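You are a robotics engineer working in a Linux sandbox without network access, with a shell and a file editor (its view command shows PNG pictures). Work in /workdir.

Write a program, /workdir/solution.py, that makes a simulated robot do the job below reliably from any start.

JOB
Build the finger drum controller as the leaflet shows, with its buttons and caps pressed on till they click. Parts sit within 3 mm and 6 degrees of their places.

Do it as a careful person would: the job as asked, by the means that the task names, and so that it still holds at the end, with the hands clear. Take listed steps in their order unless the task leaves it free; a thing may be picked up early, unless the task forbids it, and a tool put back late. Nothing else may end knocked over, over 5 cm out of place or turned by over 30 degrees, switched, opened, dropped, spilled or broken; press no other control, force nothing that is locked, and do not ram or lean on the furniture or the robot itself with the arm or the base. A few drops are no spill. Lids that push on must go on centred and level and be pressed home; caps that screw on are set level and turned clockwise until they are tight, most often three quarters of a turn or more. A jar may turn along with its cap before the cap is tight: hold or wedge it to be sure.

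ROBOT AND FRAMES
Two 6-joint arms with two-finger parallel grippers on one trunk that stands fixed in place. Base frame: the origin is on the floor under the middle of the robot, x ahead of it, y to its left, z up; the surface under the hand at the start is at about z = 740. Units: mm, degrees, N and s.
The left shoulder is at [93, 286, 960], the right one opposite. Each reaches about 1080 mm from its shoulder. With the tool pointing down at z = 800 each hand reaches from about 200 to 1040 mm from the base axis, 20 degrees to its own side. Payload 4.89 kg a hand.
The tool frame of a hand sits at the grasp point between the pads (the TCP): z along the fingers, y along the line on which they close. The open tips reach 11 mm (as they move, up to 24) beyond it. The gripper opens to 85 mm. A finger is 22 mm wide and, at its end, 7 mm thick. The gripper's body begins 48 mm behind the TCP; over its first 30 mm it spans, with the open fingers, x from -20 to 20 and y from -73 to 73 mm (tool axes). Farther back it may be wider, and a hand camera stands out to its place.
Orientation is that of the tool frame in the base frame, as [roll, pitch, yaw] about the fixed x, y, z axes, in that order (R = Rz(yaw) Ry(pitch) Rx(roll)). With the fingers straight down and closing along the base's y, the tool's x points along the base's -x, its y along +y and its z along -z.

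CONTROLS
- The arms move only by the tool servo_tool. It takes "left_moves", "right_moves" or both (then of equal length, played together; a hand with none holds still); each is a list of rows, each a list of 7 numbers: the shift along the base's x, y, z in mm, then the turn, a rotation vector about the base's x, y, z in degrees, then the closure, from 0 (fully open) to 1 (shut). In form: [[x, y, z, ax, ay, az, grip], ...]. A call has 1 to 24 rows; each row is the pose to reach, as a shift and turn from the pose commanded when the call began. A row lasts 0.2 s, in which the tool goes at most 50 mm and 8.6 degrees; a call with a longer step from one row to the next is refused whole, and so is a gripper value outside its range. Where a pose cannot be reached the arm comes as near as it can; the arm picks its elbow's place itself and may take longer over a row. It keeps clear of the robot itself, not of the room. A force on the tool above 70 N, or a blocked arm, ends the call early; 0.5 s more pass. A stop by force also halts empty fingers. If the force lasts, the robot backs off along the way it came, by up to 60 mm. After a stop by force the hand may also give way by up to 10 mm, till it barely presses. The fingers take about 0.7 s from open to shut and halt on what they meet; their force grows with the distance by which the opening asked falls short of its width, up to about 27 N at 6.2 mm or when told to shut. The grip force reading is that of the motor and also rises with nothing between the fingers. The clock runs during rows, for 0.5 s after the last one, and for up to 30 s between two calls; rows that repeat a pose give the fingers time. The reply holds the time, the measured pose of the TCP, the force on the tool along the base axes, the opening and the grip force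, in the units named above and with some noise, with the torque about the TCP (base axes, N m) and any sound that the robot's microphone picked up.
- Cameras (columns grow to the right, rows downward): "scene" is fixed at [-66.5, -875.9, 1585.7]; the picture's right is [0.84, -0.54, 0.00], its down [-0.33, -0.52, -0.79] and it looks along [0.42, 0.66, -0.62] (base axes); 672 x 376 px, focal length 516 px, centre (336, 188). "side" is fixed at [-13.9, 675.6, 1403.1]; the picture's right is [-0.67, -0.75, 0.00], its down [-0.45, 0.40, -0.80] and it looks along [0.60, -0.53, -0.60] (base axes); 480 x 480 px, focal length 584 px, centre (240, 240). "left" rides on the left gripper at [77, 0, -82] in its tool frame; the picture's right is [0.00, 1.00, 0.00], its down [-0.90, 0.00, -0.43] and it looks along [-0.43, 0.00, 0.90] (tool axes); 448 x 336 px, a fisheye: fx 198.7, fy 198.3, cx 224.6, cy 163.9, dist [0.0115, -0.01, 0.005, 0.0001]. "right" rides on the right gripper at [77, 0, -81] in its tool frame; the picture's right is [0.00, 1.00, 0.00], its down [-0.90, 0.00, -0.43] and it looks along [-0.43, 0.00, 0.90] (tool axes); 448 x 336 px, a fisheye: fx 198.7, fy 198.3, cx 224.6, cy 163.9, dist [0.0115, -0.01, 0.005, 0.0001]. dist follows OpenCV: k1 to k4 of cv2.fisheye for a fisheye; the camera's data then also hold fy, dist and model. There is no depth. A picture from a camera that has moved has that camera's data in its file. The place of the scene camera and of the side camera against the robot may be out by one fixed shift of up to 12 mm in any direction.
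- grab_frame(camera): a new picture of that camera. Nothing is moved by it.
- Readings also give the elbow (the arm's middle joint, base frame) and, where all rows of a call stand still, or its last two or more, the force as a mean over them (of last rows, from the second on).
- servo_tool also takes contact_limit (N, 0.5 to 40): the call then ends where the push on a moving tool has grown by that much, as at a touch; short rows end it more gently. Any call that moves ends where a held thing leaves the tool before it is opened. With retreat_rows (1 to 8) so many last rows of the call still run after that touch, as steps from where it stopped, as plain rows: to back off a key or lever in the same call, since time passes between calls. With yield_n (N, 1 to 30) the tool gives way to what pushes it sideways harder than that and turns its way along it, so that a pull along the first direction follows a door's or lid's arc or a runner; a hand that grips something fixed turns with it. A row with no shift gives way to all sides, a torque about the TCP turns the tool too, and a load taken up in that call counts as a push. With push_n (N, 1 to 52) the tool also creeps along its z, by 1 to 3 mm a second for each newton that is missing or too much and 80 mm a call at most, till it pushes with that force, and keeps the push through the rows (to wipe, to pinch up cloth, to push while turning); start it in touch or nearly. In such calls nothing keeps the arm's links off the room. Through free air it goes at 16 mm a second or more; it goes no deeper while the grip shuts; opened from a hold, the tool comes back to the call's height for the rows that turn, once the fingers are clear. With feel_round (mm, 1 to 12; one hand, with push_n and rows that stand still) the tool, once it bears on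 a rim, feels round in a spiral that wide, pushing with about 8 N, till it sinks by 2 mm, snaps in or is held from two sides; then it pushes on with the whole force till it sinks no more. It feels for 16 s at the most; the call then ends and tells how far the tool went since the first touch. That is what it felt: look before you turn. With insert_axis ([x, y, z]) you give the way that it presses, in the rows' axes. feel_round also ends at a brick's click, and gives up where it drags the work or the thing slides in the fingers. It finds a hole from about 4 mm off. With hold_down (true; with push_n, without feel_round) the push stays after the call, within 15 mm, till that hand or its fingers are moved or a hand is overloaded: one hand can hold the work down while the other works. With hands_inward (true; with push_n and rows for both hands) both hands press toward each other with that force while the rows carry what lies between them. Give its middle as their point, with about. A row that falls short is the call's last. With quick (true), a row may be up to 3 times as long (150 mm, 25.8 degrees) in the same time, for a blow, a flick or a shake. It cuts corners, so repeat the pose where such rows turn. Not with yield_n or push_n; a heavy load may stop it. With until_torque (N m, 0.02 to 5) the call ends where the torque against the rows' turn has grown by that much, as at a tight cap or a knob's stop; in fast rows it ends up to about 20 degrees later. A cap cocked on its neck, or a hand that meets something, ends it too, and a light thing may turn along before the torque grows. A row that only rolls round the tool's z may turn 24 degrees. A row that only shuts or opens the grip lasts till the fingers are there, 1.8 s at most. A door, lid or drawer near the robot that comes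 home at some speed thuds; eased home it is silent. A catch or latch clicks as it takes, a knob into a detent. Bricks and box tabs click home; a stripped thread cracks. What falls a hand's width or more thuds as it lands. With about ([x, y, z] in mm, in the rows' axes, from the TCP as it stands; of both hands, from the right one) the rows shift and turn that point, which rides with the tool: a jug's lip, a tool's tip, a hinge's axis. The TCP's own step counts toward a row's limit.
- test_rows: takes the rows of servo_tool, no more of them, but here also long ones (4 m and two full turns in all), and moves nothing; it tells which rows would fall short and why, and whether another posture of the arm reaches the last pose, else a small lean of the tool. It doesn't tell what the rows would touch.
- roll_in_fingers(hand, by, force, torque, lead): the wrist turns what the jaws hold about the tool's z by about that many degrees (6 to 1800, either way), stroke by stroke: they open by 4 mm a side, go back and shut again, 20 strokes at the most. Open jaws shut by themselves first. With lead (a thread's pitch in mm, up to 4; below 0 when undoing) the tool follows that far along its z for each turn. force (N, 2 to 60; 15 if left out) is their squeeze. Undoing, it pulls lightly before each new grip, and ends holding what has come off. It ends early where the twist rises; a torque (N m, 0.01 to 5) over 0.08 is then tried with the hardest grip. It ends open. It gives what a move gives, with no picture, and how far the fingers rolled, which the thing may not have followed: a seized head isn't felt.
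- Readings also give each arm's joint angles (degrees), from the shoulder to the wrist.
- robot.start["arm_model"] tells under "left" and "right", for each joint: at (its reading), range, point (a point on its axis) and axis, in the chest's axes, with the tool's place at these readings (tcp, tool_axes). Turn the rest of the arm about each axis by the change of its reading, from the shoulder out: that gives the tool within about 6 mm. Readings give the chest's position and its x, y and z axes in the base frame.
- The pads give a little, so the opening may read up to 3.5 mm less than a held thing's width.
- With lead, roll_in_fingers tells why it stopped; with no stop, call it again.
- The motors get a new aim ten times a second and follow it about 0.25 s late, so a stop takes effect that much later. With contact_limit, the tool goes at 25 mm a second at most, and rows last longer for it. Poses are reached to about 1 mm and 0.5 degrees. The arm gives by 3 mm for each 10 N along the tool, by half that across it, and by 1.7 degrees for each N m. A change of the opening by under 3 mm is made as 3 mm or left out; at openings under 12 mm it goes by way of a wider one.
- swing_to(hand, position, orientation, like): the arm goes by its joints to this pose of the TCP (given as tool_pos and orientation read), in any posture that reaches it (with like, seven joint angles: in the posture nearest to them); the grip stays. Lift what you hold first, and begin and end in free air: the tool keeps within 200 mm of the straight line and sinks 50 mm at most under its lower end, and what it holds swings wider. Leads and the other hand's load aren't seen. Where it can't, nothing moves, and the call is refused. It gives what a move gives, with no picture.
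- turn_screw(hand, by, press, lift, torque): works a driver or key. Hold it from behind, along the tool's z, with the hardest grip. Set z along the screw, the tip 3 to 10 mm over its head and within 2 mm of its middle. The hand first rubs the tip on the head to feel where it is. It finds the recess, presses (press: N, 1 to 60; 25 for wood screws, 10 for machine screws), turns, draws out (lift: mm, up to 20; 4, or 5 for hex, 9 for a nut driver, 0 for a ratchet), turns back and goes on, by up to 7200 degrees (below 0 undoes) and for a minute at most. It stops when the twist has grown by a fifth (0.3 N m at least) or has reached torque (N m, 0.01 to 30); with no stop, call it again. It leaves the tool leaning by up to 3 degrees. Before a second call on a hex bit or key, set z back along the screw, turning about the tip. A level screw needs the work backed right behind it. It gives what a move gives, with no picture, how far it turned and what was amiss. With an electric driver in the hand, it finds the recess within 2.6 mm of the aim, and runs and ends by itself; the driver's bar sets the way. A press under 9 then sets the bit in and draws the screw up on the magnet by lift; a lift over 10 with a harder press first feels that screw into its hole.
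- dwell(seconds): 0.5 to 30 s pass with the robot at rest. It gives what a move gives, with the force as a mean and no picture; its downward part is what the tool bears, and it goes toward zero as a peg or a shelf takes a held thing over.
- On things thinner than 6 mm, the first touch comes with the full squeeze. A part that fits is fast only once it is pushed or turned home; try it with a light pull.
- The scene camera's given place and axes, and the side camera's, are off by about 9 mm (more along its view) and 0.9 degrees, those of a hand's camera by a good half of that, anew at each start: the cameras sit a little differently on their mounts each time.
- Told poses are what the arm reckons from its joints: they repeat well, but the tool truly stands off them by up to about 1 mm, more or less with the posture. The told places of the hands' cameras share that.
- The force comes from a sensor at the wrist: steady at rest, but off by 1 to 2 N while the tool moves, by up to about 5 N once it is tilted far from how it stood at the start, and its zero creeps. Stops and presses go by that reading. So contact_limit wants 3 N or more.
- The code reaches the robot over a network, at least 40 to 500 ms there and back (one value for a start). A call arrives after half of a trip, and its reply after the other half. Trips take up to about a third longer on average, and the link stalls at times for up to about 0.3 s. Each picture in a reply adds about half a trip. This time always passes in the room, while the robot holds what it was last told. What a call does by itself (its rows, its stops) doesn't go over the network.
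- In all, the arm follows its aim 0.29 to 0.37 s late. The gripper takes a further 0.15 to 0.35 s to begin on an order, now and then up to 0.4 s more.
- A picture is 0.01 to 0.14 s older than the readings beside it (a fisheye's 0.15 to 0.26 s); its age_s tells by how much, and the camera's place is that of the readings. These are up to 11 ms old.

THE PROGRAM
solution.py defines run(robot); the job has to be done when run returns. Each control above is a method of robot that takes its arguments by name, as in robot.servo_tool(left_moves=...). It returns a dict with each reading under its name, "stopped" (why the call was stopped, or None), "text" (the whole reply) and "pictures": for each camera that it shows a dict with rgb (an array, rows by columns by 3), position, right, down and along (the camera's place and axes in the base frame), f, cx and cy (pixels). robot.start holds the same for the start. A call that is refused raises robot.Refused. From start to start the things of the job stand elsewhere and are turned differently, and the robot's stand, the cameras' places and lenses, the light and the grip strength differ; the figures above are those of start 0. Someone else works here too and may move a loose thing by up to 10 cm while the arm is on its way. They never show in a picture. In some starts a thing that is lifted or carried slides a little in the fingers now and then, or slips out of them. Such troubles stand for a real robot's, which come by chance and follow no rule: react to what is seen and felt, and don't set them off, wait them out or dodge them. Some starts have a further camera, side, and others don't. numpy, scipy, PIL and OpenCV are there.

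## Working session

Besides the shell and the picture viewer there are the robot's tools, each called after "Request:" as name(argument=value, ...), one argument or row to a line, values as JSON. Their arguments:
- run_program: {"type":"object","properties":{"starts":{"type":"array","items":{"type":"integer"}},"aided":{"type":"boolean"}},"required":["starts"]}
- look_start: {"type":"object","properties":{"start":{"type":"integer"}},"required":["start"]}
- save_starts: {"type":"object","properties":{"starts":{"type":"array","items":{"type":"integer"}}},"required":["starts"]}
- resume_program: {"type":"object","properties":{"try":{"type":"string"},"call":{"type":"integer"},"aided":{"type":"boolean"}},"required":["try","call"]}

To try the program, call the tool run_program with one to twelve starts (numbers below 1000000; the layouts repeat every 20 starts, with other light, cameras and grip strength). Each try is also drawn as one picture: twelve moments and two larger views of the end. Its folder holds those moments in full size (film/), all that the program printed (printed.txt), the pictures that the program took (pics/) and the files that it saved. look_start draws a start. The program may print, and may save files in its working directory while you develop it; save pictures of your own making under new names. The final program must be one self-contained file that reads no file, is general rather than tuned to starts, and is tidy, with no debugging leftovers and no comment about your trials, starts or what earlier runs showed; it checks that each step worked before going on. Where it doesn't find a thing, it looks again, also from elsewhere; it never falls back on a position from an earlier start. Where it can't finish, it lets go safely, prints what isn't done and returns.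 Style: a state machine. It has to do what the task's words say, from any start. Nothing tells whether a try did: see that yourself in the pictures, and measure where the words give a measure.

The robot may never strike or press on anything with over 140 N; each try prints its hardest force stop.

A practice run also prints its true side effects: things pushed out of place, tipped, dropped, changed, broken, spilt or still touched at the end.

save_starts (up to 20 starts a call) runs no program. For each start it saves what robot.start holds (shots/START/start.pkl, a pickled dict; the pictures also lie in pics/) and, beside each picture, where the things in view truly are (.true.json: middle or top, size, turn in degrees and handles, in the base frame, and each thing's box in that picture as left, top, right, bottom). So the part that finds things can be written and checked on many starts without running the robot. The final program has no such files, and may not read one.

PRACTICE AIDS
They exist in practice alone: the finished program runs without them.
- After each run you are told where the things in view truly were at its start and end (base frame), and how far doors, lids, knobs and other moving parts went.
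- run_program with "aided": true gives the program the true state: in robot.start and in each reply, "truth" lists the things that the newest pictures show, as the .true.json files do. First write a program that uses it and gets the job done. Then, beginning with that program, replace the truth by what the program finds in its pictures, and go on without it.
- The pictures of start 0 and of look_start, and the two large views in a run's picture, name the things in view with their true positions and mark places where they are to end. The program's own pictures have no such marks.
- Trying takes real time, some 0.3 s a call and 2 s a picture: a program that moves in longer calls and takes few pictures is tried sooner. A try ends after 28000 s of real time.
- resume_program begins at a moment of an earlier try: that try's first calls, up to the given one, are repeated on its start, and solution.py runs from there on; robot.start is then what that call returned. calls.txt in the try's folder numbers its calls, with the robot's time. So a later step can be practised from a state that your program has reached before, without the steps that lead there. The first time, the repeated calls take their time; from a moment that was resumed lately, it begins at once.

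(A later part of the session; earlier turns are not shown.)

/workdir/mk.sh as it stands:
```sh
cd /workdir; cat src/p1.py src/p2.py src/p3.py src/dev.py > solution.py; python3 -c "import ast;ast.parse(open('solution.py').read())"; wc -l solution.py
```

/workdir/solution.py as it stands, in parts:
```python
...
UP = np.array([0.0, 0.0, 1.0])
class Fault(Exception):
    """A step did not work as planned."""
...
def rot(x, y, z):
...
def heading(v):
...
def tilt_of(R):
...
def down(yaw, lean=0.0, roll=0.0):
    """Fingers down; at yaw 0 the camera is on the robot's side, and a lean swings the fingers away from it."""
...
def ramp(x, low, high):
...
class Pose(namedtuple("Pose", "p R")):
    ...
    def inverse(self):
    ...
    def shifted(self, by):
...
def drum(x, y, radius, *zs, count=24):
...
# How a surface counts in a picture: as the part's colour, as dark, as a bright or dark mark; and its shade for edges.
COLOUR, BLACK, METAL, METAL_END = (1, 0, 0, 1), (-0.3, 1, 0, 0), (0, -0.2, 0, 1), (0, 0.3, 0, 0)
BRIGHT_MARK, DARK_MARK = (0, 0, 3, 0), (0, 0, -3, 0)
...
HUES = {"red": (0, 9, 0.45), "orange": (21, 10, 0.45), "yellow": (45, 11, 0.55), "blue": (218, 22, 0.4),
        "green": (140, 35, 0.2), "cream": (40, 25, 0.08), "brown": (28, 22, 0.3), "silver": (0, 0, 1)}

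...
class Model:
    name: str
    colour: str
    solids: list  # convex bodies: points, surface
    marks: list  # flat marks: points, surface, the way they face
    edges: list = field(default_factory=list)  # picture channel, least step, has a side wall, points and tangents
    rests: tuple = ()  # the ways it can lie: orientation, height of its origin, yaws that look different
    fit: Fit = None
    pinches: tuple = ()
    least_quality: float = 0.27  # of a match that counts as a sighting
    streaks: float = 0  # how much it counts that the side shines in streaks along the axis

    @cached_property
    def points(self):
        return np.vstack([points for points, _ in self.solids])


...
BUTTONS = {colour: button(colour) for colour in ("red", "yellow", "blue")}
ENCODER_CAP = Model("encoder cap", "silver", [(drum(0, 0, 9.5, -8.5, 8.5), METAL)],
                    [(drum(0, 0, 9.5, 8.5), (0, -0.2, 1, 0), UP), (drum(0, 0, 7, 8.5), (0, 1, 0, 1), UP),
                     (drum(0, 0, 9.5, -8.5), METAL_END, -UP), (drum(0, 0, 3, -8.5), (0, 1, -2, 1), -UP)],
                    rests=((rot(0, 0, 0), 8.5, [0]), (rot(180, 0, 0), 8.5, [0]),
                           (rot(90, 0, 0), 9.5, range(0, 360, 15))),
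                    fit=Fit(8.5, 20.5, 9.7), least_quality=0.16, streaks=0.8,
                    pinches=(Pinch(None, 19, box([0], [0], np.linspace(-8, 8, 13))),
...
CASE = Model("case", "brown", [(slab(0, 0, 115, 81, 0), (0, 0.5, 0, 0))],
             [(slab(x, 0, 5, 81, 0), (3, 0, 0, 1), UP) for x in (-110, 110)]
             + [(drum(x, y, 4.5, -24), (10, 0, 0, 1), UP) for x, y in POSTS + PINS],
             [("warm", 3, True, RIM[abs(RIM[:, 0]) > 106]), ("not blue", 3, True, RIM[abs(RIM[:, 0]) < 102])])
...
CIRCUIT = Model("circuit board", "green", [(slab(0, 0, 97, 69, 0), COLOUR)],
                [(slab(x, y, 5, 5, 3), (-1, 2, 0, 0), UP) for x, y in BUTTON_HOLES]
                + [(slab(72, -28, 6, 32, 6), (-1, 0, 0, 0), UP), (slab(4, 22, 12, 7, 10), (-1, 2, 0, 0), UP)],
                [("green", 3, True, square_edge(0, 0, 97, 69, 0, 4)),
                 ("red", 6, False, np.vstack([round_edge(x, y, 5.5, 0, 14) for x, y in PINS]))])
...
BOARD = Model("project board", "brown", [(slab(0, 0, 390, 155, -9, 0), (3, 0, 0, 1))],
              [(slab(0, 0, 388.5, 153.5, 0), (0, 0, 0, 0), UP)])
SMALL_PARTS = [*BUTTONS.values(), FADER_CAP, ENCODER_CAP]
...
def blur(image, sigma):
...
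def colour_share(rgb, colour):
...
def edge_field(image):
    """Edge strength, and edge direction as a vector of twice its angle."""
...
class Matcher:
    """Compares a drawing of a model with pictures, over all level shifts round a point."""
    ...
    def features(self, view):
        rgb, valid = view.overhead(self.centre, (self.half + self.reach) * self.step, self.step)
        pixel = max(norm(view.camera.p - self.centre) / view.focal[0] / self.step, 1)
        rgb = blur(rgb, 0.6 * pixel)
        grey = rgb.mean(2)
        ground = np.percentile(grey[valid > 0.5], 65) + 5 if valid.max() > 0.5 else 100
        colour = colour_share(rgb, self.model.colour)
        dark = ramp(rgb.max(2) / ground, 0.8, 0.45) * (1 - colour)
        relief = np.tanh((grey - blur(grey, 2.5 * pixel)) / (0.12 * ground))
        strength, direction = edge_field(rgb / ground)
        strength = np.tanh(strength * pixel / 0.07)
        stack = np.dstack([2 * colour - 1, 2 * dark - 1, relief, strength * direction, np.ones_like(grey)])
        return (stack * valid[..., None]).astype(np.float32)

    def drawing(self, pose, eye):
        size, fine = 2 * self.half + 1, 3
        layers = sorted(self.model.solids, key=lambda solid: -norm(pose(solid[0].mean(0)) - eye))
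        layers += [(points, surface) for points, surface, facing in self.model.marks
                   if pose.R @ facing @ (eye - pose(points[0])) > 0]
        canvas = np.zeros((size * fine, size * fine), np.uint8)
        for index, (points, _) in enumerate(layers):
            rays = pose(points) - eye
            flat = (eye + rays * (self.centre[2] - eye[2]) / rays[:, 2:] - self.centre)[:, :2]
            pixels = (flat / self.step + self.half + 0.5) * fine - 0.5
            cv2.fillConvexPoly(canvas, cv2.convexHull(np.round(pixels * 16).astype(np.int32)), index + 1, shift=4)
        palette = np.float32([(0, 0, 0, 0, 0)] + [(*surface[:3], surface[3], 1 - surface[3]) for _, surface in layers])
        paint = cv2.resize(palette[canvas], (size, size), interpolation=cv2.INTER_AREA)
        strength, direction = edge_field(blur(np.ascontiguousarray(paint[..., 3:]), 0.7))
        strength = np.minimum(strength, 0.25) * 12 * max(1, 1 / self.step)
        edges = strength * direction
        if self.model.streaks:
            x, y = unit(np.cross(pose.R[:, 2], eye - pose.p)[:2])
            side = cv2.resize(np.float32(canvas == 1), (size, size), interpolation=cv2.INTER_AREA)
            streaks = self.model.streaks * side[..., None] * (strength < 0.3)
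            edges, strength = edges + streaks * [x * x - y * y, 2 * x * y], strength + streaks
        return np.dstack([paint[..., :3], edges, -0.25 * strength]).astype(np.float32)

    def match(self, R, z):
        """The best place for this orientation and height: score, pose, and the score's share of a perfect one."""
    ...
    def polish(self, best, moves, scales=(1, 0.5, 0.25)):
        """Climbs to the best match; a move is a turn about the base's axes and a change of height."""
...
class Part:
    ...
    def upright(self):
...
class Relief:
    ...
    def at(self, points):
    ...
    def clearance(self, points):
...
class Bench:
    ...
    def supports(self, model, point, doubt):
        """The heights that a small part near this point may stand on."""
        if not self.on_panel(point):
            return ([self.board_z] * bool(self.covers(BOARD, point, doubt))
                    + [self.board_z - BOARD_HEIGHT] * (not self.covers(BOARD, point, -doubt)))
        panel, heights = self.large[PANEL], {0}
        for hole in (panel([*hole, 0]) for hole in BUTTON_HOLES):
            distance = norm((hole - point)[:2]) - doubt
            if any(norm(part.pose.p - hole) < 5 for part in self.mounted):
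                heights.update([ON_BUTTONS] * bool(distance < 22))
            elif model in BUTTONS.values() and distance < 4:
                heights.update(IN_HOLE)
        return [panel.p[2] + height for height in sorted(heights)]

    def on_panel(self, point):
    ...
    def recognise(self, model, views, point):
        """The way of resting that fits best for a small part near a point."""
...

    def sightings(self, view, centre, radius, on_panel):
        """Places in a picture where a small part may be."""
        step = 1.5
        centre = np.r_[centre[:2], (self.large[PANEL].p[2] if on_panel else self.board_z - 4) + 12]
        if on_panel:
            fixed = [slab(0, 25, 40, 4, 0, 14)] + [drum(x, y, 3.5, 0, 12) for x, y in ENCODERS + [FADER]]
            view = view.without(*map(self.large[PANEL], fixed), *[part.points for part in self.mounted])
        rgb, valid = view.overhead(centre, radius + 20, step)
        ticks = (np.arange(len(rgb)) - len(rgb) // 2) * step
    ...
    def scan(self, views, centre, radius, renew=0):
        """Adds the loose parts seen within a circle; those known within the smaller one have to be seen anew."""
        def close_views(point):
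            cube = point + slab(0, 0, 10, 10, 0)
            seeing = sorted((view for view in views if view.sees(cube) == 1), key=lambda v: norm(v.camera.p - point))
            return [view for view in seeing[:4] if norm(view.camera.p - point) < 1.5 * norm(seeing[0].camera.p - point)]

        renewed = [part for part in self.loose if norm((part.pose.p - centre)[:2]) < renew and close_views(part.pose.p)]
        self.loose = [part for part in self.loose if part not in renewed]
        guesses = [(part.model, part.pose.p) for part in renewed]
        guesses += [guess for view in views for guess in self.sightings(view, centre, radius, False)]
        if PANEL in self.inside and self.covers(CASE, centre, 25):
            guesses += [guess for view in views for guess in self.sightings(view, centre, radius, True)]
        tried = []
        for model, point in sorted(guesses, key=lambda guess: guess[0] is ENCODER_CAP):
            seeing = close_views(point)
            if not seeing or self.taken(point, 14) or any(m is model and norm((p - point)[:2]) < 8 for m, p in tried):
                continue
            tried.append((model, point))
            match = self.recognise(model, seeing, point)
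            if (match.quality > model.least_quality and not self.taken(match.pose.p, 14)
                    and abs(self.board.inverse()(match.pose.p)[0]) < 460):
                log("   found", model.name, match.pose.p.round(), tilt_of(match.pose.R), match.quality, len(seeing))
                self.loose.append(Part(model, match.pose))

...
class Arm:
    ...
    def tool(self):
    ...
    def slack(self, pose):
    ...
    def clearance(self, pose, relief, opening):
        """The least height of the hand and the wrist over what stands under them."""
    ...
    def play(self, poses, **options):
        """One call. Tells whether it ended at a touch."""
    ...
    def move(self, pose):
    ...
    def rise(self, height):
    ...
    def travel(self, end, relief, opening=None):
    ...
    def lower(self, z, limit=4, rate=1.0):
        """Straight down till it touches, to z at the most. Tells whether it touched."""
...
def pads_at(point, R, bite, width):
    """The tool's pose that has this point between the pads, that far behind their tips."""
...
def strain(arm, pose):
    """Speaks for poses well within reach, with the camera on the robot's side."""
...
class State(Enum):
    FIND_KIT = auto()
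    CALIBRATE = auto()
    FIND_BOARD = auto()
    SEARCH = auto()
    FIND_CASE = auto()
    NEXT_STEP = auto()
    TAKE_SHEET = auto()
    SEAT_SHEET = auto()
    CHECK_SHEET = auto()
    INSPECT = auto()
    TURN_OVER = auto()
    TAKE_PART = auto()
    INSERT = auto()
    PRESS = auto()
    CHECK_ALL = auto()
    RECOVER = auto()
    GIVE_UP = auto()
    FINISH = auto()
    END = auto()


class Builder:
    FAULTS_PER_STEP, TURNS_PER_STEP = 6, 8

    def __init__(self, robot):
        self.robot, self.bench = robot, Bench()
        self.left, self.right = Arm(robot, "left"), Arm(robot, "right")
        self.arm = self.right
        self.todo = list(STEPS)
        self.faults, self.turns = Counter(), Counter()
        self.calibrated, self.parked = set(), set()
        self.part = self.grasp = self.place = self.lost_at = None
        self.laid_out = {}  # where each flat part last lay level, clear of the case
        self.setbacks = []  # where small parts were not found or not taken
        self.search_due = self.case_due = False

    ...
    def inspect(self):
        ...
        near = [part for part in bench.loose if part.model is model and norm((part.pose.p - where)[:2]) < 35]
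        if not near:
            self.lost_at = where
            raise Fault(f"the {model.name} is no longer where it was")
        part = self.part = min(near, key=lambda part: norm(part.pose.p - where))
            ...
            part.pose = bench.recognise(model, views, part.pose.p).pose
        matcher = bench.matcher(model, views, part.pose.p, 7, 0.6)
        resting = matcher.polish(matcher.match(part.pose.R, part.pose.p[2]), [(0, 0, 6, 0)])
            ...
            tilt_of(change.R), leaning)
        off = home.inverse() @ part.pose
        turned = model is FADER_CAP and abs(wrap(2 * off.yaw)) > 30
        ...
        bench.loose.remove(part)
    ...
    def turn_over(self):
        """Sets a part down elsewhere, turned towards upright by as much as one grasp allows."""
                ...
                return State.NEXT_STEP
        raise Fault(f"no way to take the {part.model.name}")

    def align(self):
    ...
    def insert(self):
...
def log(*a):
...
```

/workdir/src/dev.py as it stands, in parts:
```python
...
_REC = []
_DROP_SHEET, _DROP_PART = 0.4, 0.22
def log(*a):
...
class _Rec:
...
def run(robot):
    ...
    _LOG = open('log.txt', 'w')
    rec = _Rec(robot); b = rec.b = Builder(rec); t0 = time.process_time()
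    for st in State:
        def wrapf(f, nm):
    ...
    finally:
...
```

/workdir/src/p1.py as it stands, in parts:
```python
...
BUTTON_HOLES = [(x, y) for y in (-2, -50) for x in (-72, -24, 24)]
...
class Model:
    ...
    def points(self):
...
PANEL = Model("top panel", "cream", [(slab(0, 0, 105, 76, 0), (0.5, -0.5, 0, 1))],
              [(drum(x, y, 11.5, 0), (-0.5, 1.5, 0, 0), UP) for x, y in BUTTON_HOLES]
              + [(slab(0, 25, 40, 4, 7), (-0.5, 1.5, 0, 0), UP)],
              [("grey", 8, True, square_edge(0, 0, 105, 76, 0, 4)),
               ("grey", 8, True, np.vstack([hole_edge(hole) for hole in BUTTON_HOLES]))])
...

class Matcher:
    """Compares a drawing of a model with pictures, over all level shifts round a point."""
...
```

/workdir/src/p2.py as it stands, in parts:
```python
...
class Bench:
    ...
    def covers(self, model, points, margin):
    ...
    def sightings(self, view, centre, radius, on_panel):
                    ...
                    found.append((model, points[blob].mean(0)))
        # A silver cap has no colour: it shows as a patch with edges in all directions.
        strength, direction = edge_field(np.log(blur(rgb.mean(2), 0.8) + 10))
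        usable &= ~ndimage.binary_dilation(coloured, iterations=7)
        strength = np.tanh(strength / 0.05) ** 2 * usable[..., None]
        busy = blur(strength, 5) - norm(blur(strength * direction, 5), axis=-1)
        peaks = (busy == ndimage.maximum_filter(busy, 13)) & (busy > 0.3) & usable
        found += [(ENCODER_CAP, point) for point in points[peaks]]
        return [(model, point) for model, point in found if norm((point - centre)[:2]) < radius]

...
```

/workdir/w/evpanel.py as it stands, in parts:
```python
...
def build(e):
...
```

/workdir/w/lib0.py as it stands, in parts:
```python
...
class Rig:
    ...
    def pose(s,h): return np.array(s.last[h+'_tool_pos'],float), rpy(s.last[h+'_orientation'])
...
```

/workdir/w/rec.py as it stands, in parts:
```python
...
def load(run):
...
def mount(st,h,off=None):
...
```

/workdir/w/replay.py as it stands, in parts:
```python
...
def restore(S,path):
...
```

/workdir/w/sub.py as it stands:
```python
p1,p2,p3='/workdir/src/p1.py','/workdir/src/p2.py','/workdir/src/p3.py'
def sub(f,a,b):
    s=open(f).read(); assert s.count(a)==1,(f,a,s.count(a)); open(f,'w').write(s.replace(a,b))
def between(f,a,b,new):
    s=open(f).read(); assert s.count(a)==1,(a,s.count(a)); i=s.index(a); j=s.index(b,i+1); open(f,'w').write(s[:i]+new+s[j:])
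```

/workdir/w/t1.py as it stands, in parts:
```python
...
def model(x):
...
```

```bash
cd /workdir; cat > w/capfit.py <<'E'
import sys,glob,pickle,numpy as np
from scipy.optimize import minimize
np.set_printoptions(suppress=True,linewidth=200,precision=2)
NAMES=['sat','dark_side','dark_ends','relief','edge7','edge3','edge3c','outline','streak7','streak3','busy7','busy3','side','around3']
D=[d for f in sorted(glob.glob('/workdir/w/capterms/*.pkl')) for d in pickle.load(open(f,'rb'))]
for d in D:
    M=d.pop('maps').astype(np.float32); n=len(M); d['X']=M.transpose(0,2,3,1).reshape(-1,len(NAMES))
    d['pi']=np.repeat(np.arange(n),625)
    if d['t']:
        yy,xx=np.mgrid[-12:13,-12:13]; c=np.array(d['t']['centre'])
        near=(np.hypot(d['p'][0]+xx-c[0],d['p'][1]+yy-c[1])<3.2).ravel()
        okp=(abs(d['poses'][:,0]-c[2])<3)&(abs(d['poses'][:,1]-d['t']['tilt'])<30)
        d['ok']=(okp[:,None]&near[None]).ravel()
D=[d for d in D if not d['t'] or d['ok'].any()]
P=[d for d in D if d['t']]; N=[d for d in D if not d['t']]
def W(**k): return np.array([k.get(n,0) for n in NAMES],np.float32)
def report(w,name,show=False):
    sp=np.array([(d['X'][d['ok']]@w).max() for d in P]); wrong=sum((d['X']@w).max()>s+1e-6 for d,s in zip(P,sp))
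    sn=np.array([(d['X']@w).max() for d in N]); lying=np.array([d['t']['tilt']>20 for d in P])
    print(name,'\n  lying',np.sort(sp[lying])[:16],'med',np.median(sp[lying]).round(2),'\n  upright',np.sort(sp[~lying])[:4],'wrong pose',wrong,'\n  false',np.sort(sn)[::-1][[0,1,2,3,5,8,12,20,40]])
    if show:
        for i in np.argsort(-sn)[:12]: d=N[i]; print('   F',d['run'],d['g'],d['local'].round(),d['nv'],round(d['dist']),d['poses'][d['pi'][(d['X']@w).argmax()]].round(),sn[i].round(2))
        for i in np.argsort(sp)[:8]: d=P[i]; print('   T',d['run'],d['g'],d['local'].round(),d['nv'],round(d['dist']),d['t']['tilt'],sp[i].round(2))
def fit(names,w0,lam=0.02):
    ix=[NAMES.index(n) for n in names]; w=w0.copy(); negs=[]
    for it in range(6):
        pos=np.array([d['X'][d['ok']][(d['X'][d['ok']]@w).argmax()] for d in P])[:,ix]
        negs+=[d['X'][(d['X']@w).argmax()][ix] for d in N]; ng=np.unique(np.array(negs),axis=0)
        def f(x):
            a=pos@x[:-1]+x[-1]; b=ng@x[:-1]+x[-1]
            return np.logaddexp(0,-a).sum()+np.logaddexp(0,b).sum()*0.3+lam*(x[:-1]**2).sum()
        x=minimize(f,np.r_[w[ix]*5,-1]).x; w=np.zeros(len(NAMES),np.float32); w[ix]=x[:-1]
    e=sum(w[4:7]); print({n:round(float(w[i]/e),2) for n,i in zip(names,ix)},'threshold',round(-x[-1]/e,2))
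    return w/e
if __name__=='__main__':
    print(len(P),len(N))
    w0=W(dark_side=-0.2,dark_ends=1,relief=1,edge7=1,outline=-0.25,streak7=0.8,side=-0.2); report(w0,'now')
    report(fit(NAMES,w0),'all',True)
    for e in ('edge7','edge3','edge3c'):
        report(fit(['sat','dark_side','dark_ends','relief',e,'streak7','busy7','side'],w0),e)
E
time python3 w/capfit.py
```

```text
96 531
now 
  lying [-0.01 -0.    0.    0.01  0.02  0.02  0.02  0.03  0.03  0.03  0.04  0.04  0.04  0.05  0.06  0.08] med 0.12 
  upright [0.28 0.33 0.35 0.37] wrong pose 3 
  false [0.55 0.55 0.53 0.53 0.43 0.38 0.36 0.32 0.21]
{'sat': 0.0, 'dark_side': -0.2, 'dark_ends': 1.0, 'relief': 1.0, 'edge7': 1.0, 'edge3': 0.0, 'edge3c': 0.0, 'outline': -0.25, 'streak7': 0.8, 'streak3': 0.0, 'busy7': 0.0, 'busy3': 0.0, 'side': -0.2, 'around3': 0.0} threshold 0.0
all 
  lying [-0.01 -0.    0.    0.01  0.02  0.02  0.02  0.03  0.03  0.03  0.04  0.04  0.04  0.05  0.06  0.08] med 0.12 
  upright [0.28 0.33 0.35 0.37] wrong pose 3 
  false [0.55 0.55 0.53 0.53 0.43 0.38 0.36 0.32 0.21]
   F 019_start40 216 [28. -4. 10.] 1 214 [790. 180.   0.] 0.55
   F 019_start40 216 [-20. -49.  10.] 1 213 [790. 180.   0.] 0.55
   F 019_start50 704 [11. 65. 10.] 3 205 [790.   0.   0.] 0.53
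   F 019_start40 216 [ 18. -52.  10.] 1 212 [790. 180.   0.] 0.53
   F 019_start50 704 [-59.  65.  10.] 1 211 [790.   0.   0.] 0.45
   F 019_start40 216 [-63. -50.  10.] 1 221 [790. 180.   0.] 0.43
   F 019_start50 630 [35. 66. 10.] 2 195 [790.   0.   0.] 0.42
   F 019_start50 169 [-30. -55.  10.] 1 191 [790. 180.   0.] 0.39
   F 019_start46 127 [  7. -46.  10.] 1 200 [789. 180.   0.] 0.38
   F 019_start46 127 [ 15. -56.  10.] 1 200 [789. 180.   0.] 0.37
   F 019_start42 243 [ 25. -39.  10.] 1 201 [789. 180.   0.] 0.37
   F 019_start42 127 [-66. -40.  10.] 1 200 [789. 180.   0.] 0.36
   T 019_start50 785 [62. 51.  7.] 3 242 90 -0.01
   T 019_start50 698 [62. 51.  7.] 2 170 90 -0.0
   T 019_start50 711 [62. 51.  7.] 3 196 90 0.0
   T 019_start50 630 [62. 51.  7.] 3 195 90 0.01
   T 019_start50 558 [58. 52.  7.] 3 217 90 0.02
   T 019_start50 684 [62. 51.  7.] 2 141 90 0.02
   T 019_start50 539 [58. 52.  7.] 3 195 90 0.02
   T 019_start50 803 [62. 51.  7.] 1 195 90 0.03
{'sat': 0.0, 'dark_side': -0.2, 'dark_ends': 1.0, 'relief': 1.0, 'edge7': 1.0, 'streak7': 0.8, 'busy7': 0.0, 'side': -0.2} threshold 0.0
edge7 
  lying [0.24 0.25 0.25 0.26 0.27 0.27 0.27 0.28 0.28 0.28 0.29 0.29 0.29 0.3  0.31 0.31] med 0.35 
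  upright [0.53 0.58 0.6  0.62] wrong pose 3 
  false [0.8  0.8  0.78 0.78 0.68 0.63 0.61 0.57 0.46]
{'sat': nan, 'dark_side': -inf, 'dark_ends': inf, 'relief': inf, 'edge3': nan, 'streak7': inf, 'busy7': nan, 'side': -inf} threshold inf
edge3 
  lying [nan nan nan nan nan nan nan nan nan nan nan nan nan nan nan nan] med nan 
  upright [nan nan nan nan] wrong pose 0 
  false [nan nan nan nan nan nan nan nan nan]
{'sat': nan, 'dark_side': -inf, 'dark_ends': inf, 'relief': inf, 'edge3c': nan, 'streak7': inf, 'busy7': nan, 'side': -inf} threshold inf
edge3c 
  lying [nan nan nan nan nan nan nan nan nan nan nan nan nan nan nan nan] med nan 
  upright [nan nan nan nan] wrong pose 0 
  false [nan nan nan nan nan nan nan nan nan]/workdir/w/capfit.py:33: RuntimeWarning: invalid value encountered in scalar divide
  e=sum(w[4:7]); print({n:round(float(w[i]/e),2) for n,i in zip(names,ix)},'threshold',round(-x[-1]/e,2))
/workdir/w/capfit.py:33: RuntimeWarning: divide by zero encountered in scalar divide
  e=sum(w[4:7]); print({n:round(float(w[i]/e),2) for n,i in zip(names,ix)},'threshold',round(-x[-1]/e,2))
/workdir/w/capfit.py:34: RuntimeWarning: divide by zero encountered in divide
  return w/e
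/workdir/w/capfit.py:34: RuntimeWarning: invalid value encountered in divide
  return w/e
/workdir/w/capfit.py:18: RuntimeWarning: invalid value encountered in matmul
  sp=np.array([(d['X'][d['ok']]@w).max() for d in P]); wrong=sum((d['X']@w).max()>s+1e-6 for d,s in zip(P,sp))
/workdir/w/capfit.py:19: RuntimeWarning: invalid value encountered in matmul
  sn=np.array([(d['X']@w).max() for d in N]); lying=np.array([d['t']['tilt']>20 for d in P])

real	0m9.309s
user	0m7.748s
sys	0m1.589s
```

```bash
cd /workdir; python3 - <<'E'
s=open('w/capfit.py').read()
s=s.replace("x=minimize(f,np.r_[w[ix]*5,-1]).x","pos=pos.astype(float);ng=ng.astype(float);x=minimize(f,np.r_[w[ix]*5,-1].astype(float)).x")
s=s.replace("D=[d for d in D if not d['t'] or d['ok'].any()]","""ST={}
for f in glob.glob('/workdir/w/capset/*.pkl'):
    for e in pickle.load(open(f,'rb')): ST[e['run'],e['g'][0]]=(e['D']['todo'],[p[1][0] for p in e['D']['mounted']])
D=[d for d in D if (d['ok'].any() if d['t'] else not(d['panel'] and ST[d['run'],d['g']][0]>5))]
for d in D:
    if not d['t']:
        yy,xx=np.mgrid[-12:13,-12:13]; keep=np.ones(625,bool)
        for c in ST[d['run'],d['g']][1]: keep&=(np.hypot(d['p'][0]+xx-c[0],d['p'][1]+yy-c[1])>14).ravel()
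        keep=np.tile(keep,len(d['poses'])); d['X']=d['X'][keep]; d['pi']=d['pi'][keep]
D=[d for d in D if len(d['X'])]""")
open('w/capfit.py','w').write(s)
E
time python3 w/capfit.py
```

```text
96 378
now 
  lying [-0.01 -0.    0.    0.01  0.02  0.02  0.02  0.03  0.03  0.03  0.04  0.04  0.04  0.05  0.06  0.08] med 0.12 
  upright [0.28 0.33 0.35 0.37] wrong pose 3 
  false [0.27 0.27 0.26 0.25 0.25 0.24 0.2  0.16 0.11]
{'sat': -0.46, 'dark_side': -0.04, 'dark_ends': 0.15, 'relief': 0.16, 'edge7': -0.05, 'edge3': 0.3, 'edge3c': 0.75, 'outline': -0.03, 'streak7': 0.35, 'streak3': 0.71, 'busy7': -0.08, 'busy3': 0.01, 'side': 0.01, 'around3': 0.07} threshold 0.41
all 
  lying [0.38 0.4  0.4  0.41 0.41 0.41 0.41 0.42 0.42 0.43 0.43 0.43 0.45 0.45 0.45 0.47] med 0.52 
  upright [0.47 0.5  0.55 0.56] wrong pose 0 
  false [0.54 0.5  0.49 0.43 0.41 0.39 0.37 0.35 0.29]
   F 019_start50 565 [-236.  122.  -27.] 1 469 [749.  90.  45.] 0.54
   F 019_start50 785 [-236.  121.  -27.] 1 468 [749.  90. 225.] 0.5
   F 019_start56 155 [ -41. -200.  -26.] 1 279 [758.  90.  30.] 0.49
   F 019_start50 565 [-385.   99.  -27.] 1 284 [749.  90.   0.] 0.43
   F 019_start59 39 [-392. -196.  -26.] 2 247 [749.  90.  90.] 0.42
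   F 019_start40 210 [-386.   94.  -27.] 1 280 [758.  90.   0.] 0.41
   F 019_start42 39 [ 384. -197.  -26.] 2 261 [749.  90.  90.] 0.4
   F 019_start46 39 [-412. -134.  -26.] 2 251 [749.  90.  90.] 0.39
   F 019_start40 216 [388. 104. -27.] 1 291 [758.  90. 180.] 0.39
   F 019_start61 39 [-397. -287.  -26.] 2 262 [748.   0.   0.] 0.38
   F 019_start58 39 [-387. -203.  -26.] 2 249 [749.  90.  90.] 0.37
   F 019_start42 412 [-90.  75.  10.] 1 217 [790.  90.  90.] 0.37
   T 019_start49 405 [-30. -89. -25.] 3 222 90 0.38
   T 019_start50 558 [58. 52.  7.] 3 217 90 0.4
   T 019_start50 498 [58. 52.  7.] 3 189 90 0.4
   T 019_start50 698 [62. 51.  7.] 2 170 90 0.41
   T 019_start50 565 [58. 52.  7.] 3 241 90 0.41
   T 019_start50 711 [62. 51.  7.] 3 196 90 0.41
   T 019_start50 785 [62. 51.  7.] 3 242 90 0.41
   T 019_start50 684 [62. 51.  7.] 2 141 90 0.42
{'sat': -0.58, 'dark_side': -0.06, 'dark_ends': 0.17, 'relief': 0.28, 'edge7': 1.0, 'streak7': 1.04, 'busy7': -0.23, 'side': 0.12} threshold 0.36
edge7 
  lying [0.27 0.28 0.28 0.28 0.29 0.29 0.29 0.29 0.3  0.3  0.31 0.32 0.32 0.33 0.33 0.33] med 0.38 
  upright [0.44 0.46 0.5  0.51] wrong pose 0 
  false [0.48 0.46 0.43 0.43 0.42 0.37 0.34 0.31 0.26]
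{'sat': -0.54, 'dark_side': -0.05, 'dark_ends': 0.09, 'relief': 0.22, 'edge3': 1.0, 'streak7': 0.97, 'busy7': -0.07, 'side': 0.08} threshold 0.41
edge3 
  lying [0.33 0.34 0.35 0.36 0.36 0.36 0.37 0.38 0.38 0.38 0.39 0.39 0.39 0.39 0.39 0.41] med 0.48 
  upright [0.5  0.52 0.58 0.59] wrong pose 1 
  false [0.56 0.51 0.48 0.46 0.42 0.41 0.38 0.36 0.32]
{'sat': -0.49, 'dark_side': -0.06, 'dark_ends': 0.14, 'relief': 0.23, 'edge3c': 1.0, 'streak7': 0.84, 'busy7': -0.07, 'side': 0.02} threshold 0.42
edge3c 
  lying [0.36 0.38 0.39 0.39 0.4  0.4  0.4  0.41 0.41 0.41 0.42 0.43 0.43 0.44 0.45 0.46] med 0.48 
  upright [0.48 0.52 0.56 0.58] wrong pose 0 
  false [0.54 0.5  0.46 0.46 0.43 0.41 0.4  0.37 0.3 ]
real	0m9.946s
user	0m8.400s
sys	0m1.671s
```

```bash
cd /workdir; cat > w/capfit2.py <<'E'
from capfit import *
print(sorted(set(d['t']['tilt'] for d in P)))
for de,rl,sk,sat in ((0.15,0.2,1,-0.5),(0.4,0.4,1,-0.5),(0.4,0.4,0.8,-0.5),(0.3,0.3,1.2,-0.6),(0.3,0.3,0.8,-0.3)):
    report(W(sat=sat,dark_side=-0.05,dark_ends=de,relief=rl,edge3c=1,outline=-0.25,streak3=sk)/0.75,str((de,rl,sk,sat)))
E
cd w; python3 capfit2.py
```

```text
[0, 89, 90]
(0.15, 0.2, 1, -0.5) 
  lying [0.24 0.24 0.25 0.25 0.25 0.26 0.26 0.27 0.27 0.27 0.28 0.29 0.31 0.31 0.32 0.35] med 0.38 
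  upright [0.3  0.36 0.41 0.44] wrong pose 0 
  false [0.41 0.36 0.31 0.25 0.23 0.21 0.19 0.16 0.11]
(0.4, 0.4, 1, -0.5) 
  lying [0.23 0.24 0.24 0.24 0.25 0.25 0.26 0.26 0.26 0.26 0.28 0.29 0.3  0.3  0.31 0.33] med 0.38 
  upright [0.34 0.4  0.48 0.49] wrong pose 0 
  false [0.39 0.33 0.32 0.24 0.22 0.2  0.18 0.16 0.11]
(0.4, 0.4, 0.8, -0.5) 
  lying [0.21 0.21 0.21 0.22 0.22 0.23 0.23 0.24 0.24 0.24 0.26 0.26 0.28 0.28 0.28 0.31] med 0.35 
  upright [0.34 0.39 0.47 0.49] wrong pose 0 
  false [0.37 0.32 0.3  0.25 0.23 0.2  0.18 0.15 0.1 ]
(0.3, 0.3, 1.2, -0.6) 
  lying [0.25 0.26 0.26 0.26 0.27 0.27 0.27 0.27 0.27 0.28 0.28 0.32 0.32 0.33 0.33 0.35] med 0.4 
  upright [0.31 0.38 0.45 0.46] wrong pose 0 
  false [0.41 0.37 0.3  0.24 0.23 0.21 0.19 0.16 0.11]
(0.3, 0.3, 0.8, -0.3) 
  lying [0.23 0.23 0.23 0.24 0.24 0.24 0.25 0.25 0.26 0.27 0.27 0.28 0.29 0.29 0.3  0.32] med 0.37 
  upright [0.32 0.38 0.45 0.47] wrong pose 0 
  false [0.38 0.37 0.33 0.25 0.24 0.22 0.2  0.18 0.12]
```

```bash
cd /workdir/w; cp ../solution.py sol_before_cap.py; cat > e.py <<'E'
from sub import *
sub(p1,"COLOUR, BLACK, METAL, METAL_END = (1, 0, 0, 1), (-0.3, 1, 0, 0), (0, -0.2, 0, 1), (0, 0.3, 0, 0)",
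"COLOUR, BLACK, METAL = (1, 0, 0, 1), (-0.3, 1, 0, 0), (0.5, -0.05, 0, 1)")
sub(p1,''', "brown": (28, 22, 0.3), "silver": (0, 0, 1)}''',''', "brown": (28, 22, 0.3)}''')
sub(p1,"    streaks: float = 0  # how much it counts that the side shines in streaks along the axis\n","")
sub(p1,'''                    [(drum(0, 0, 9.5, 8.5), (0, -0.2, 1, 0), UP), (drum(0, 0, 7, 8.5), (0, 1, 0, 1), UP),
                     (drum(0, 0, 9.5, -8.5), METAL_END, -UP), (drum(0, 0, 3, -8.5), (0, 1, -2, 1), -UP)],''',
'''                    [(drum(0, 0, 9.5, 8.5), (0, -0.1, 0.4, 0), UP), (drum(0, 0, 7, 8.5), (0, 0.4, 0, 1), UP),
                     (drum(0, 0, 9.5, -8.5), (0, 0.1, 0, 0), -UP), (drum(0, 0, 3, -8.5), (0, 0.4, -0.8, 1), -UP)],''')
sub(p1,"least_quality=0.16, streaks=0.8,","least_quality=0.15,")
sub(p1,'''        colour = colour_share(rgb, self.model.colour)
        dark = ramp(rgb.max(2) / ground, 0.8, 0.45) * (1 - colour)
        relief = np.tanh((grey - blur(grey, 2.5 * pixel)) / (0.12 * ground))
        strength, direction = edge_field(rgb / ground)
        strength = np.tanh(strength * pixel / 0.07)
        stack = np.dstack([2 * colour - 1, 2 * dark - 1, relief, strength * direction, np.ones_like(grey)])
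''','''        dark = ramp(rgb.max(2) / ground, 0.8, 0.45)
        relief = np.tanh((grey - blur(grey, 2.5 * pixel)) / (0.12 * ground))
        if self.model.colour == "silver":  # any colour speaks against it, and its outline may be faint
            colour = -ramp(np.ptp(rgb, axis=2) / (rgb.max(2) + 8), 0.08, 0.16)
            tint = blur(3 * (rgb - grey[..., None]) / (grey[..., None] + 20), 0.5 * pixel)
            strength, direction = edge_field(2.5 * np.dstack([rgb / ground, tint]))
        else:
            share = colour_share(rgb, self.model.colour)
            colour, dark = 2 * share - 1, dark * (1 - share)
            strength, direction = edge_field(rgb / ground)
        strength = np.tanh(strength * pixel / 0.07)
        stack = np.dstack([colour, 2 * dark - 1, relief, strength * direction, np.ones_like(grey)])
''')
sub(p1,'''        if self.model.streaks:
''','''        if self.model.colour == "silver":  # its side shines in streaks along the axis
''')
sub(p1,'''            streaks = self.model.streaks * side[..., None] * (strength < 0.3)
            edges, strength = edges + streaks * [x * x - y * y, 2 * x * y], strength + streaks
''','''            edges = edges + side[..., None] * (strength < 0.3) * [x * x - y * y, 2 * x * y]
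''')
E
python3 e.py; cd ..; sh mk.sh; cat > w/cmpcap.py <<'E'
"""old against new cap matcher on the close pictures of take/align"""
import sys,glob,re,pickle,os
sys.path.insert(0,'/workdir'); sys.path.insert(0,'/workdir/w')
import solution as S, sol_before_cap as O
from solution import *
from evpanel import build
for d in sorted(glob.glob('/workdir/runs/019_*'))[3:]:
    marks=[(m.group(1),int(m.group(2))) for m in re.finditer(r'== (\w+) #(\d+)',open(d+'/log.txt').read())]
    ST=pickle.load(open(d+'/states.pkl','rb')); st,R=pickle.load(open(d+'/rec.pkl','rb')); row=[]
    for (s,n),(s2,n2),(s3,n3) in zip(marks,marks[1:],marks[2:]):
        if s=='TAKE_PART' and s2=='INSERT' and ST[n]['part'][0]=='encoder cap':
            for i in [i for i in range(n+1,n3+1) if R[i-1][0]=='grab_frame'][:2]:
                h=R[i-1][1]['camera']; b,(v,)=build(dict(D=ST[n],start=st,pics=[(h,R[i-1][2]['pictures'][h],R[i-2][2][h+'_opening'])]))
                if i<=n2: p=b.part.pose.p; j=next(j for j in range(i,n2) if R[j][2][h+'_opening']<21); 
                else:
                    import rec; p=v.tool(rec.tool(R[j][2],h).inverse()(p0))
                a=O.Matcher(O.ENCODER_CAP,[v],p,7,0.5).match(np.eye(3),p[2]); c=Matcher(ENCODER_CAP,[v],p,7,0.5).match(np.eye(3),p[2])
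                if i<=n2: p0=a.pose.p
                row.append(f"{'T' if i<=n2 else 'A'}{(v.tool.R.T@(a.pose.p-p))[:2].round(1)}{(v.tool.R.T@(c.pose.p-p))[:2].round(1)} {a.quality:.2f}/{c.quality:.2f}")
    print(d[-2:],' '.join(row[:6]))
E
python3 w/cmpcap.py
```

```text
1774 solution.py
49 T[-0.2  0.1][-0.1  0.1] 0.61/0.64
50 T[0.  0.1][0.1 0.2] 0.57/0.60 A[-0.1  0.3][-0.1  0.3] 0.30/0.27 T[-0.1 -0.2][-0.  -0.1] 0.60/0.62 A[-0.3  0.4][-0.3  0.4] 0.31/0.28 T[ 0.4 -0.2][ 0.4 -0.2] 0.53/0.58 T[0.7 0.2][0.8 0.2] 0.60/0.63
53 T[-0.1 -0. ][-0.1  0. ] 0.57/0.60 T[-0.   0.2][-0.   0.3] 0.62/0.66 A[-0.3  0. ][-0.3 -0.1] 0.29/0.25 T[0.1 0.2][0.1 0.2] 0.62/0.67 A[-0.6 -0.1][-0.6  0. ] 0.30/0.24 T[0.4 0. ][0.4 0. ] 0.56/0.61
54 T[ 0. -0.][0.1 0. ] 0.53/0.59 A[-0.6 -0.1][-0.6 -0. ] 0.31/0.29 T[0.1 0.1][0.1 0.1] 0.60/0.64 A[-0.8  0.6][-0.7  0.6] 0.32/0.30 T[0.3 0.2][0.3 0.2] 0.54/0.59 A[-0.4  0.3][-0.5  0.4] 0.32/0.30
56 T[0.4 0.2][0.4 0.3] 0.46/0.54 A[-0.6  0.1][-0.6  0.1] 0.30/0.26 T[-0.   0.1][0.1 0.1] 0.50/0.56 A[-0.4 -0.9][-0.4 -0.9] 0.33/0.29 T[ 0.3 -0. ][ 0.3 -0. ] 0.54/0.57 A[-0.6 -0.1][-0.7 -0.1] 0.30/0.27
58 T[ 0.3 -0.2][ 0.4 -0.1] 0.52/0.56 A[-1.   0.4][-1.1  0.3] 0.28/0.25 T[0.5 0.1][0.5 0.1] 0.53/0.60 A[-0.7  0.5][-0.8  0.4] 0.30/0.26 T[ 0.5 -0. ][ 0.5 -0. ] 0.55/0.61 A[-0.5  0. ][-0.5  0.2] 0.31/0.29
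59 T[-0.5 -0.1][-0.4 -0.1] 0.53/0.56 A[-0.3  0.2][-0.3  0.2] 0.30/0.27 T[0.3 0.5][0.3 0.5] 0.49/0.52 A[-1.4  0.3][-1.4  0.3] 0.30/0.24 T[0.3 0.3][0.4 0.3] 0.55/0.60 T[-0.2  0.1][-0.1  0.1] 0.58/0.60
61 T[0.1 0.2][0.1 0.2] 0.51/0.55 A[-0.3  0.3][-0.4  0.3] 0.27/0.25 T[ 0.6 -0.1][ 0.6 -0.1] 0.52/0.57 A[-0.9 -0.2][-0.9 -0.2] 0.31/0.27 T[ 0.3 -0.2][ 0.4 -0.2] 0.59/0.62 T[ 0.3 -0. ][ 0.4 -0.1] 0.47/0.54
67 T[-0.3  0.1][-0.3  0.1] 0.53/0.59 A[-1.6  0.7][-1.4  0.8] 0.28/0.24 T[0.7 0.1][0.7 0.1] 0.50/0.53 A[-1.   0.1][-1.1  0.1] 0.24/0.25 T[0.1 0.1][ 0. -0.] 0.49/0.54 A[-1.  0.][-1.2  0. ] 0.25/0.24
```

```bash
cd /workdir/w; cat > e.py <<'E'
from sub import *
sub(p1,'''class Matcher:''','''def faint_edges(rgb, ground, pixel):
    """The edge field for bare metal, which may differ from its ground by little but its lack of colour."""
    grey = rgb.mean(2, keepdims=True)
    return edge_field(2.5 * np.dstack([rgb / ground, blur(3 * (rgb - grey) / (grey + 20), 0.5 * pixel)]))


class Matcher:''')
sub(p1,'''  # any colour speaks against it, and its outline may be faint''','''  # any colour speaks against it''')
sub(p1,'''            tint = blur(3 * (rgb - grey[..., None]) / (grey[..., None] + 20), 0.5 * pixel)
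            strength, direction = edge_field(2.5 * np.dstack([rgb / ground, tint]))
''','''            strength, direction = faint_edges(rgb, ground, pixel)
''')
sub(p2,'''        # A silver cap has no colour: it shows as a patch with edges in all directions.
        strength, direction = edge_field(np.log(blur(rgb.mean(2), 0.8) + 10))
        usable &= ~ndimage.binary_dilation(coloured, iterations=7)
        strength = np.tanh(strength / 0.05) ** 2 * usable[..., None]
        busy = blur(strength, 5) - norm(blur(strength * direction, 5), axis=-1)
        peaks = (busy == ndimage.maximum_filter(busy, 13)) & (busy > 0.3) & usable
        found += [(ENCODER_CAP, point) for point in points[peaks]]
''','''        if not on_panel:  # a silver cap shows as a patch with edges in all directions
            strength, direction = edge_field(np.log(blur(rgb.mean(2), 0.8) + 10))
            usable &= ~ndimage.binary_dilation(coloured, iterations=7)
            strength = np.tanh(strength / 0.05) ** 2 * usable[..., None]
            signs = blur(strength, 5) - norm(blur(strength * direction, 5), axis=-1)
        else:  # or as a patch that is not cream, once the holes are filled
            pale = (colour_share(blur(rgb, 1), "cream") < 0.5) & usable & ~coloured & self.covers(PANEL, points, -4)
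            signs = blur(np.float32(pale), 4) * (len(self.mounted) >= len(BUTTON_HOLES))
        peaks = (signs == ndimage.maximum_filter(signs, 13)) & (signs > 0.3) & usable
        found += [(ENCODER_CAP, point) for point in points[peaks]]
''')
E
python3 e.py; cd ..; sh mk.sh; export OMP_NUM_THREADS=1; time python3 w/evpanel.py run > w/ev1.txt; grep -o -E "ok|FALSE|MISS" w/ev1.txt | sort | uniq -c; grep -E "FALSE|MISS|start(49|50)" w/ev1.txt | cut -c1-200
```

```text
1782 solution.py
      4 FALSE
      3 MISS
     47 ok
9_start40 #180 S 8s: MISS yellow arcad [-20.  -1.   6.] t30
9_start40 #188 I 2s: MISS yellow arcad [-20.  -1.   6.] t30
9_start40 #199 I 1s: MISS yellow arcad [-20.  -1.   6.] t30
9_start46 #127 S 6s: ok red but [-170. -118.  -19.] t180/180 e1.4 q0.66 v3 | ok blue bu [ -73. -117.  -19.] t0/0 e1.0 q0.46 v3 | FALSE encoder [ -80. -102.  -23.] t90 q0.19 v3
9_start49 #154 S 8s: ok yellow  [-26. -46.  10.] t180/131 e3.3 q0.43 v3
9_start49 #162 I 1s: ok yellow  [-27. -48.  10.] t180/131 e4.2 q0.28 v2
9_start49 #405 S 5s: ok encoder [-35. -92. -22.] t90/90 e1.4 q0.23 v3
9_start50 #169 S 4s: ok red but [-154.  -93.  -19.] t0/0 e1.0 q0.69 v3 | FALSE encoder [ -76. -232.  -32.] t90 q0.16 v2
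9_start50 #498 S 4s: ok encoder [54. 48. 10.] t90/90 e1.7 q0.18 v3
9_start50 #532 S 4s: FALSE encoder [-226.  139.  -32.] t90 q0.16 v2 | ok encoder [54. 49. 10.] t90/90 e1.4 q0.32 v2
9_start50 #539 S 3s: ok encoder [55. 48. 10.] t90/90 e1.4 q0.22 v3
9_start50 #558 S 3s: ok encoder [54. 48. 10.] t90/90 e1.7 q0.17 v3
9_start50 #630 S 4s: ok encoder [60. 48. 10.] t90/90 e1.0 q0.20 v3
9_start50 #684 I 2s: ok encoder [60. 48. 10.] t90/90 e1.0 q0.20 v2
9_start50 #690 S 3s: ok encoder [60. 48. 10.] t90/90 e1.0 q0.37 v3
9_start50 #698 I 1s: ok encoder [60. 48. 10.] t90/90 e1.0 q0.18 v2
9_start50 #704 S 4s: ok encoder [60. 48. 10.] t90/90 e1.0 q0.24 v3
9_start50 #711 S 4s: ok encoder [60. 48. 10.] t90/90 e1.0 q0.18 v3
9_start50 #771 S 4s: ok encoder [60. 47. 10.] t90/90 e1.4 q0.24 v1
9_start50 #778 S 4s: ok encoder [60. 48. 10.] t90/90 e1.0 q0.24 v3
9_start59 #344 S 7s: FALSE encoder [ 253. -206.  -32.] t90 q0.20 v1 | ok encoder [ 108. -141.  -23.] t90/90 e2.0 q0.42 v3
real	1m45.613s
user	3m25.040s
sys	0m2.417s
```

```bash
cd /workdir/w; cat > e.py <<'E'
from sub import *
sub(p2,"elif model in BUTTONS.values() and distance < 4:","elif model in BUTTONS.values() and distance < 9:")
sub(p2,'''    def sightings(''','''    def refine(self, model, views, pose):
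        """A small part's pose, more exactly; it leans on something where that fits clearly better."""
        matcher = self.matcher(model, views, pose.p, 7, 0.6)
        resting = matcher.polish(matcher.match(pose.R, pose.p[2]), [(0, 0, 6, 0)])
        askew = matcher.polish(resting, [(0, 0, 0, 3), (10, 0, 0, 0), (0, 10, 0, 0), (0, 0, 6, 0)], (1, 1, 0.4))
        differs = tilt_of(askew.pose.R @ resting.pose.R.T) > 12 or abs(askew.pose.p[2] - resting.pose.p[2]) > 3
        log("refine", resting.quality, askew.quality, tilt_of(askew.pose.R @ resting.pose.R.T), askew.pose.p - resting.pose.p)
        return askew if differs and askew.quality > 1.12 * resting.quality + 0.02 else resting

    def sightings(''')
sub(p2,'''            match = self.recognise(model, seeing, point)
''','''            match = self.recognise(model, seeing, point)
            if self.on_panel(point) and 0.3 < match.quality / model.least_quality < 1:
                match = self.refine(model, seeing, match.pose)
''')
sub(p2,"if PANEL in self.inside and self.covers(CASE, centre, 25):","if PANEL in self.inside and self.covers(CASE, centre, 25):")
between(p3,"        matcher = bench.matcher(model, views, part.pose.p, 7, 0.6)","        off = home.inverse() @ part.pose",'''        part.pose = bench.refine(model, views, part.pose).pose
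        log("inspect", model.name, part.pose.p, tilt_of(part.pose.R), part.pose.yaw)
''')
sub(p3,'''        raise Fault(f"no way to take the {part.model.name}")
''','''        return State.NUDGE

    def nudge(self):
        """Pushes a part that cannot be taken as it lies towards more room; one that leans is pushed upright."""
        part, relief = self.part, self.bench.relief(self.part)
        centre, axis, top = part.pose.p, part.pose.R[:, 2], part.points[:, 2].max()
        ring = np.vstack([drum(0, 0, radius, 0) for radius in (8, 14, 20, 26)])
        options = []
        for arm, angle, turn in product((self.left, self.right), range(0, 360, 30), range(0, 360, 90)):
            way = rot(0, 0, angle)[:, 0]
            behind = ((centre - part.points) @ way).max() + (11 if turn % 180 else 14)
            crowding = (relief.at(centre + 14 * way + ring) > relief.at(centre) + 4).mean()
            for depth in (11, 8, 5):
                start = pads_at(np.r_[(centre - behind * way)[:2], top - depth], down(angle + turn), 0, 0)
                path = [start.shifted(step * way) for step in range(0, 19, 2)]
                if (min(arm.slack(start.shifted(40 * UP)), arm.slack(path[-1].shifted(40 * UP))) > 0
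                        and all(arm.clearance(pose, relief, 0) > 1.5 for pose in path)):
                    cost = 100 * crowding + 200 * axis[2] * (axis @ way) - 2 * depth + strain(arm, start)
                    options.append((cost + 40 * self.nudges[angle], angle, arm, path))
                    break
        if not options:
            raise Fault(f"no way to take the {part.model.name}")
        _, angle, arm, path = min(options, key=lambda option: option[0])
        log("nudge", arm.side, angle, path[0].p, heading(-path[0].R[:, 0]))
        self.nudges[angle] += 1
        self.use(arm).travel(path[0].shifted(25 * UP), self.bench.relief(), 0)
        if not arm.lower(path[0].p[2], rate=2):
            arm.play(path[1:], contact_limit=5)
            arm.move(arm.tool.shifted(path[0].p - path[1].p))
        arm.rise(40)
        self.case_due = True
        return State.NEXT_STEP
''')
sub(p3,"    TURN_OVER = auto()\n","    TURN_OVER = auto()\n    NUDGE = auto()\n")
sub(p3,"FAULTS_PER_STEP, TURNS_PER_STEP = 6, 8","FAULTS_PER_STEP, TURNS_PER_STEP = 10, 12")
sub(p3,"self.faults, self.turns = Counter(), Counter()","self.faults, self.turns, self.nudges = Counter(), Counter(), Counter()")
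E
python3 e.py; cd ..; sh mk.sh; python3 w/evpanel.py run 'start40|start49'; cat > w/tn.py <<'E'
import sys,time; sys.path.insert(0,'/workdir'); sys.path.insert(0,'/workdir/w')
import solution as S
from solution import *
from replay import restore
b=restore(S,('019_start40',195))
class Stop(Exception): pass
def use(arm): raise Stop()
b.use=use
print(b.part.pose.p,b.part.pose.R[:,2])
t=time.time(); print(b.turn_over(),time.time()-t)
try: b.nudge()
except Stop: print(time.time()-t)
E
python3 w/tn.py
```

```text
1818 solution.py
9_start40 #180 S 9s: ok yellow  [-17.  -2.   9.] t0/30 e4.4 q0.31 v3
9_start40 #188 I 2s: ok yellow  [-16.  -3.   9.] t0/30 e5.4 q0.30 v2
9_start40 #199 I 2s: ok yellow  [-16.  -3.   9.] t0/30 e5.4 q0.32 v2
9_start49 #154 S 10s: ok yellow  [-26. -46.  10.] t180/131 e3.3 q0.43 v3
9_start49 #162 I 2s: ok yellow  [-27. -48.  10.] t180/131 e4.2 q0.28 v2
9_start49 #405 S 7s: ok encoder [-35. -92. -22.] t90/90 e1.4 q0.23 v3
[637.01  97.68 787.06] [-0.04 -0.44  0.9 ]
State.NUDGE 0.9532790184020996
  nudge left 90 [637.01  69.71 815.95] -0.00
1.955958604812622
```

```bash
cd /workdir; cat > w/mkresume.py <<'E'
"""python3 w/mkresume.py <run> <call>: appends the saved builder state to solution.py (dev only)"""
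import sys,pickle,glob,base64
d=pickle.load(open(glob.glob(f'/workdir/runs/{sys.argv[1]}*')[0]+'/states.pkl','rb'))[int(sys.argv[2])]
for k,a in d['arms'].items(): d['arms'][k]=a[:4]+({kk:v for kk,v in a[4].items() if kk not in('truth','text')},a[5])
open('/workdir/solution.py','a').write(f"\n_RESUME={base64.b64encode(pickle.dumps(d))!r}\n")
E
python3 - <<'E'
s=open('/workdir/src/dev.py').read()
s=s.replace("    rec = _Rec(robot); b = rec.b = Builder(rec); t0 = time.process_time()\n","""    if _RESUME: return _resume(robot)
    rec = _Rec(robot); b = rec.b = Builder(rec); _go(robot, rec, b)
_RESUME = None
def _resume(robot):
    import base64
    d = pickle.loads(base64.b64decode(_RESUME))
    start = dict(robot.start); start['pictures'] = {h: robot.grab_frame(camera=h)['pictures'][h] for h in ('left', 'right')}
    for k, v in d['extra'].items(): start.setdefault(k, v)
    class R:
        Refused = robot.Refused
        def __getattr__(s, n): return getattr(robot, n)
    r = R(); r.start = start; rec = _Rec(r); b = rec.b = Builder(rec); bn = b.bench
    M = {m.name: m for m in [CASE, PANEL, CIRCUIT, BOARD] + SMALL_PARTS}; P = lambda p: p and Pose(*p)
    bn.board_z, bn.board, bn.rails = d['board_z'], P(d['board']), P(d['rails'])
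    bn.large = {M[k]: P(v) for k, v in d['large'].items()}
    bn.loose = [Part(M[k], P(v)) for k, v in d['loose'] if not (k == 'encoder cap' and bn.covers(CASE, v[0], 0))]; bn.mounted = [Part(M[k], P(v)) for k, v in d['mounted']]
    b.todo = b.todo[len(b.todo) - d['todo']:]
    for a in (b.left, b.right):
        aim, pl, a.mount.offset, a.mount.balance, a.reading, a.closure = d['arms'][a.side]; a.aim = P(aim); a.mount.place = P(pl)
    b.arm = getattr(b, d['arm']); b.calibrated = {b.left, b.right}
    b.find_kit = b.next_step
    _go(r, rec, b)
def _go(robot, rec, b):
    t0 = time.process_time()
""")
s=s.replace("_DROP_SHEET, _DROP_PART = 0.4, 0.22","_DROP_SHEET, _DROP_PART = 0.0, 0.5")
open('/workdir/src/dev.py','w').write(s)
s=open('/workdir/w/mkresume.py').read()
s=s.replace("open('/workdir/solution.py'","st=pickle.load(open(glob.glob(f'/workdir/runs/{sys.argv[1]}*')[0]+'/rec.pkl','rb'))[0]; d['extra']={k:st[k] for k in ('arm_model','chest axes','chest position')}\nopen('/workdir/solution.py'")
open('/workdir/w/mkresume.py','w').write(s)
E
sh mk.sh; python3 w/mkresume.py 019_start40 185; sed -n 183,188p runs/019_start40/calls.txt | cut -c1-200
```

```text
1841 solution.py
183 474.2 s servo_tool
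184 476.8 s servo_tool
185 477.2 s grab_frame
186 505.9 s servo_tool
187 507.9 s servo_tool
188 508.3 s grab_frame
```

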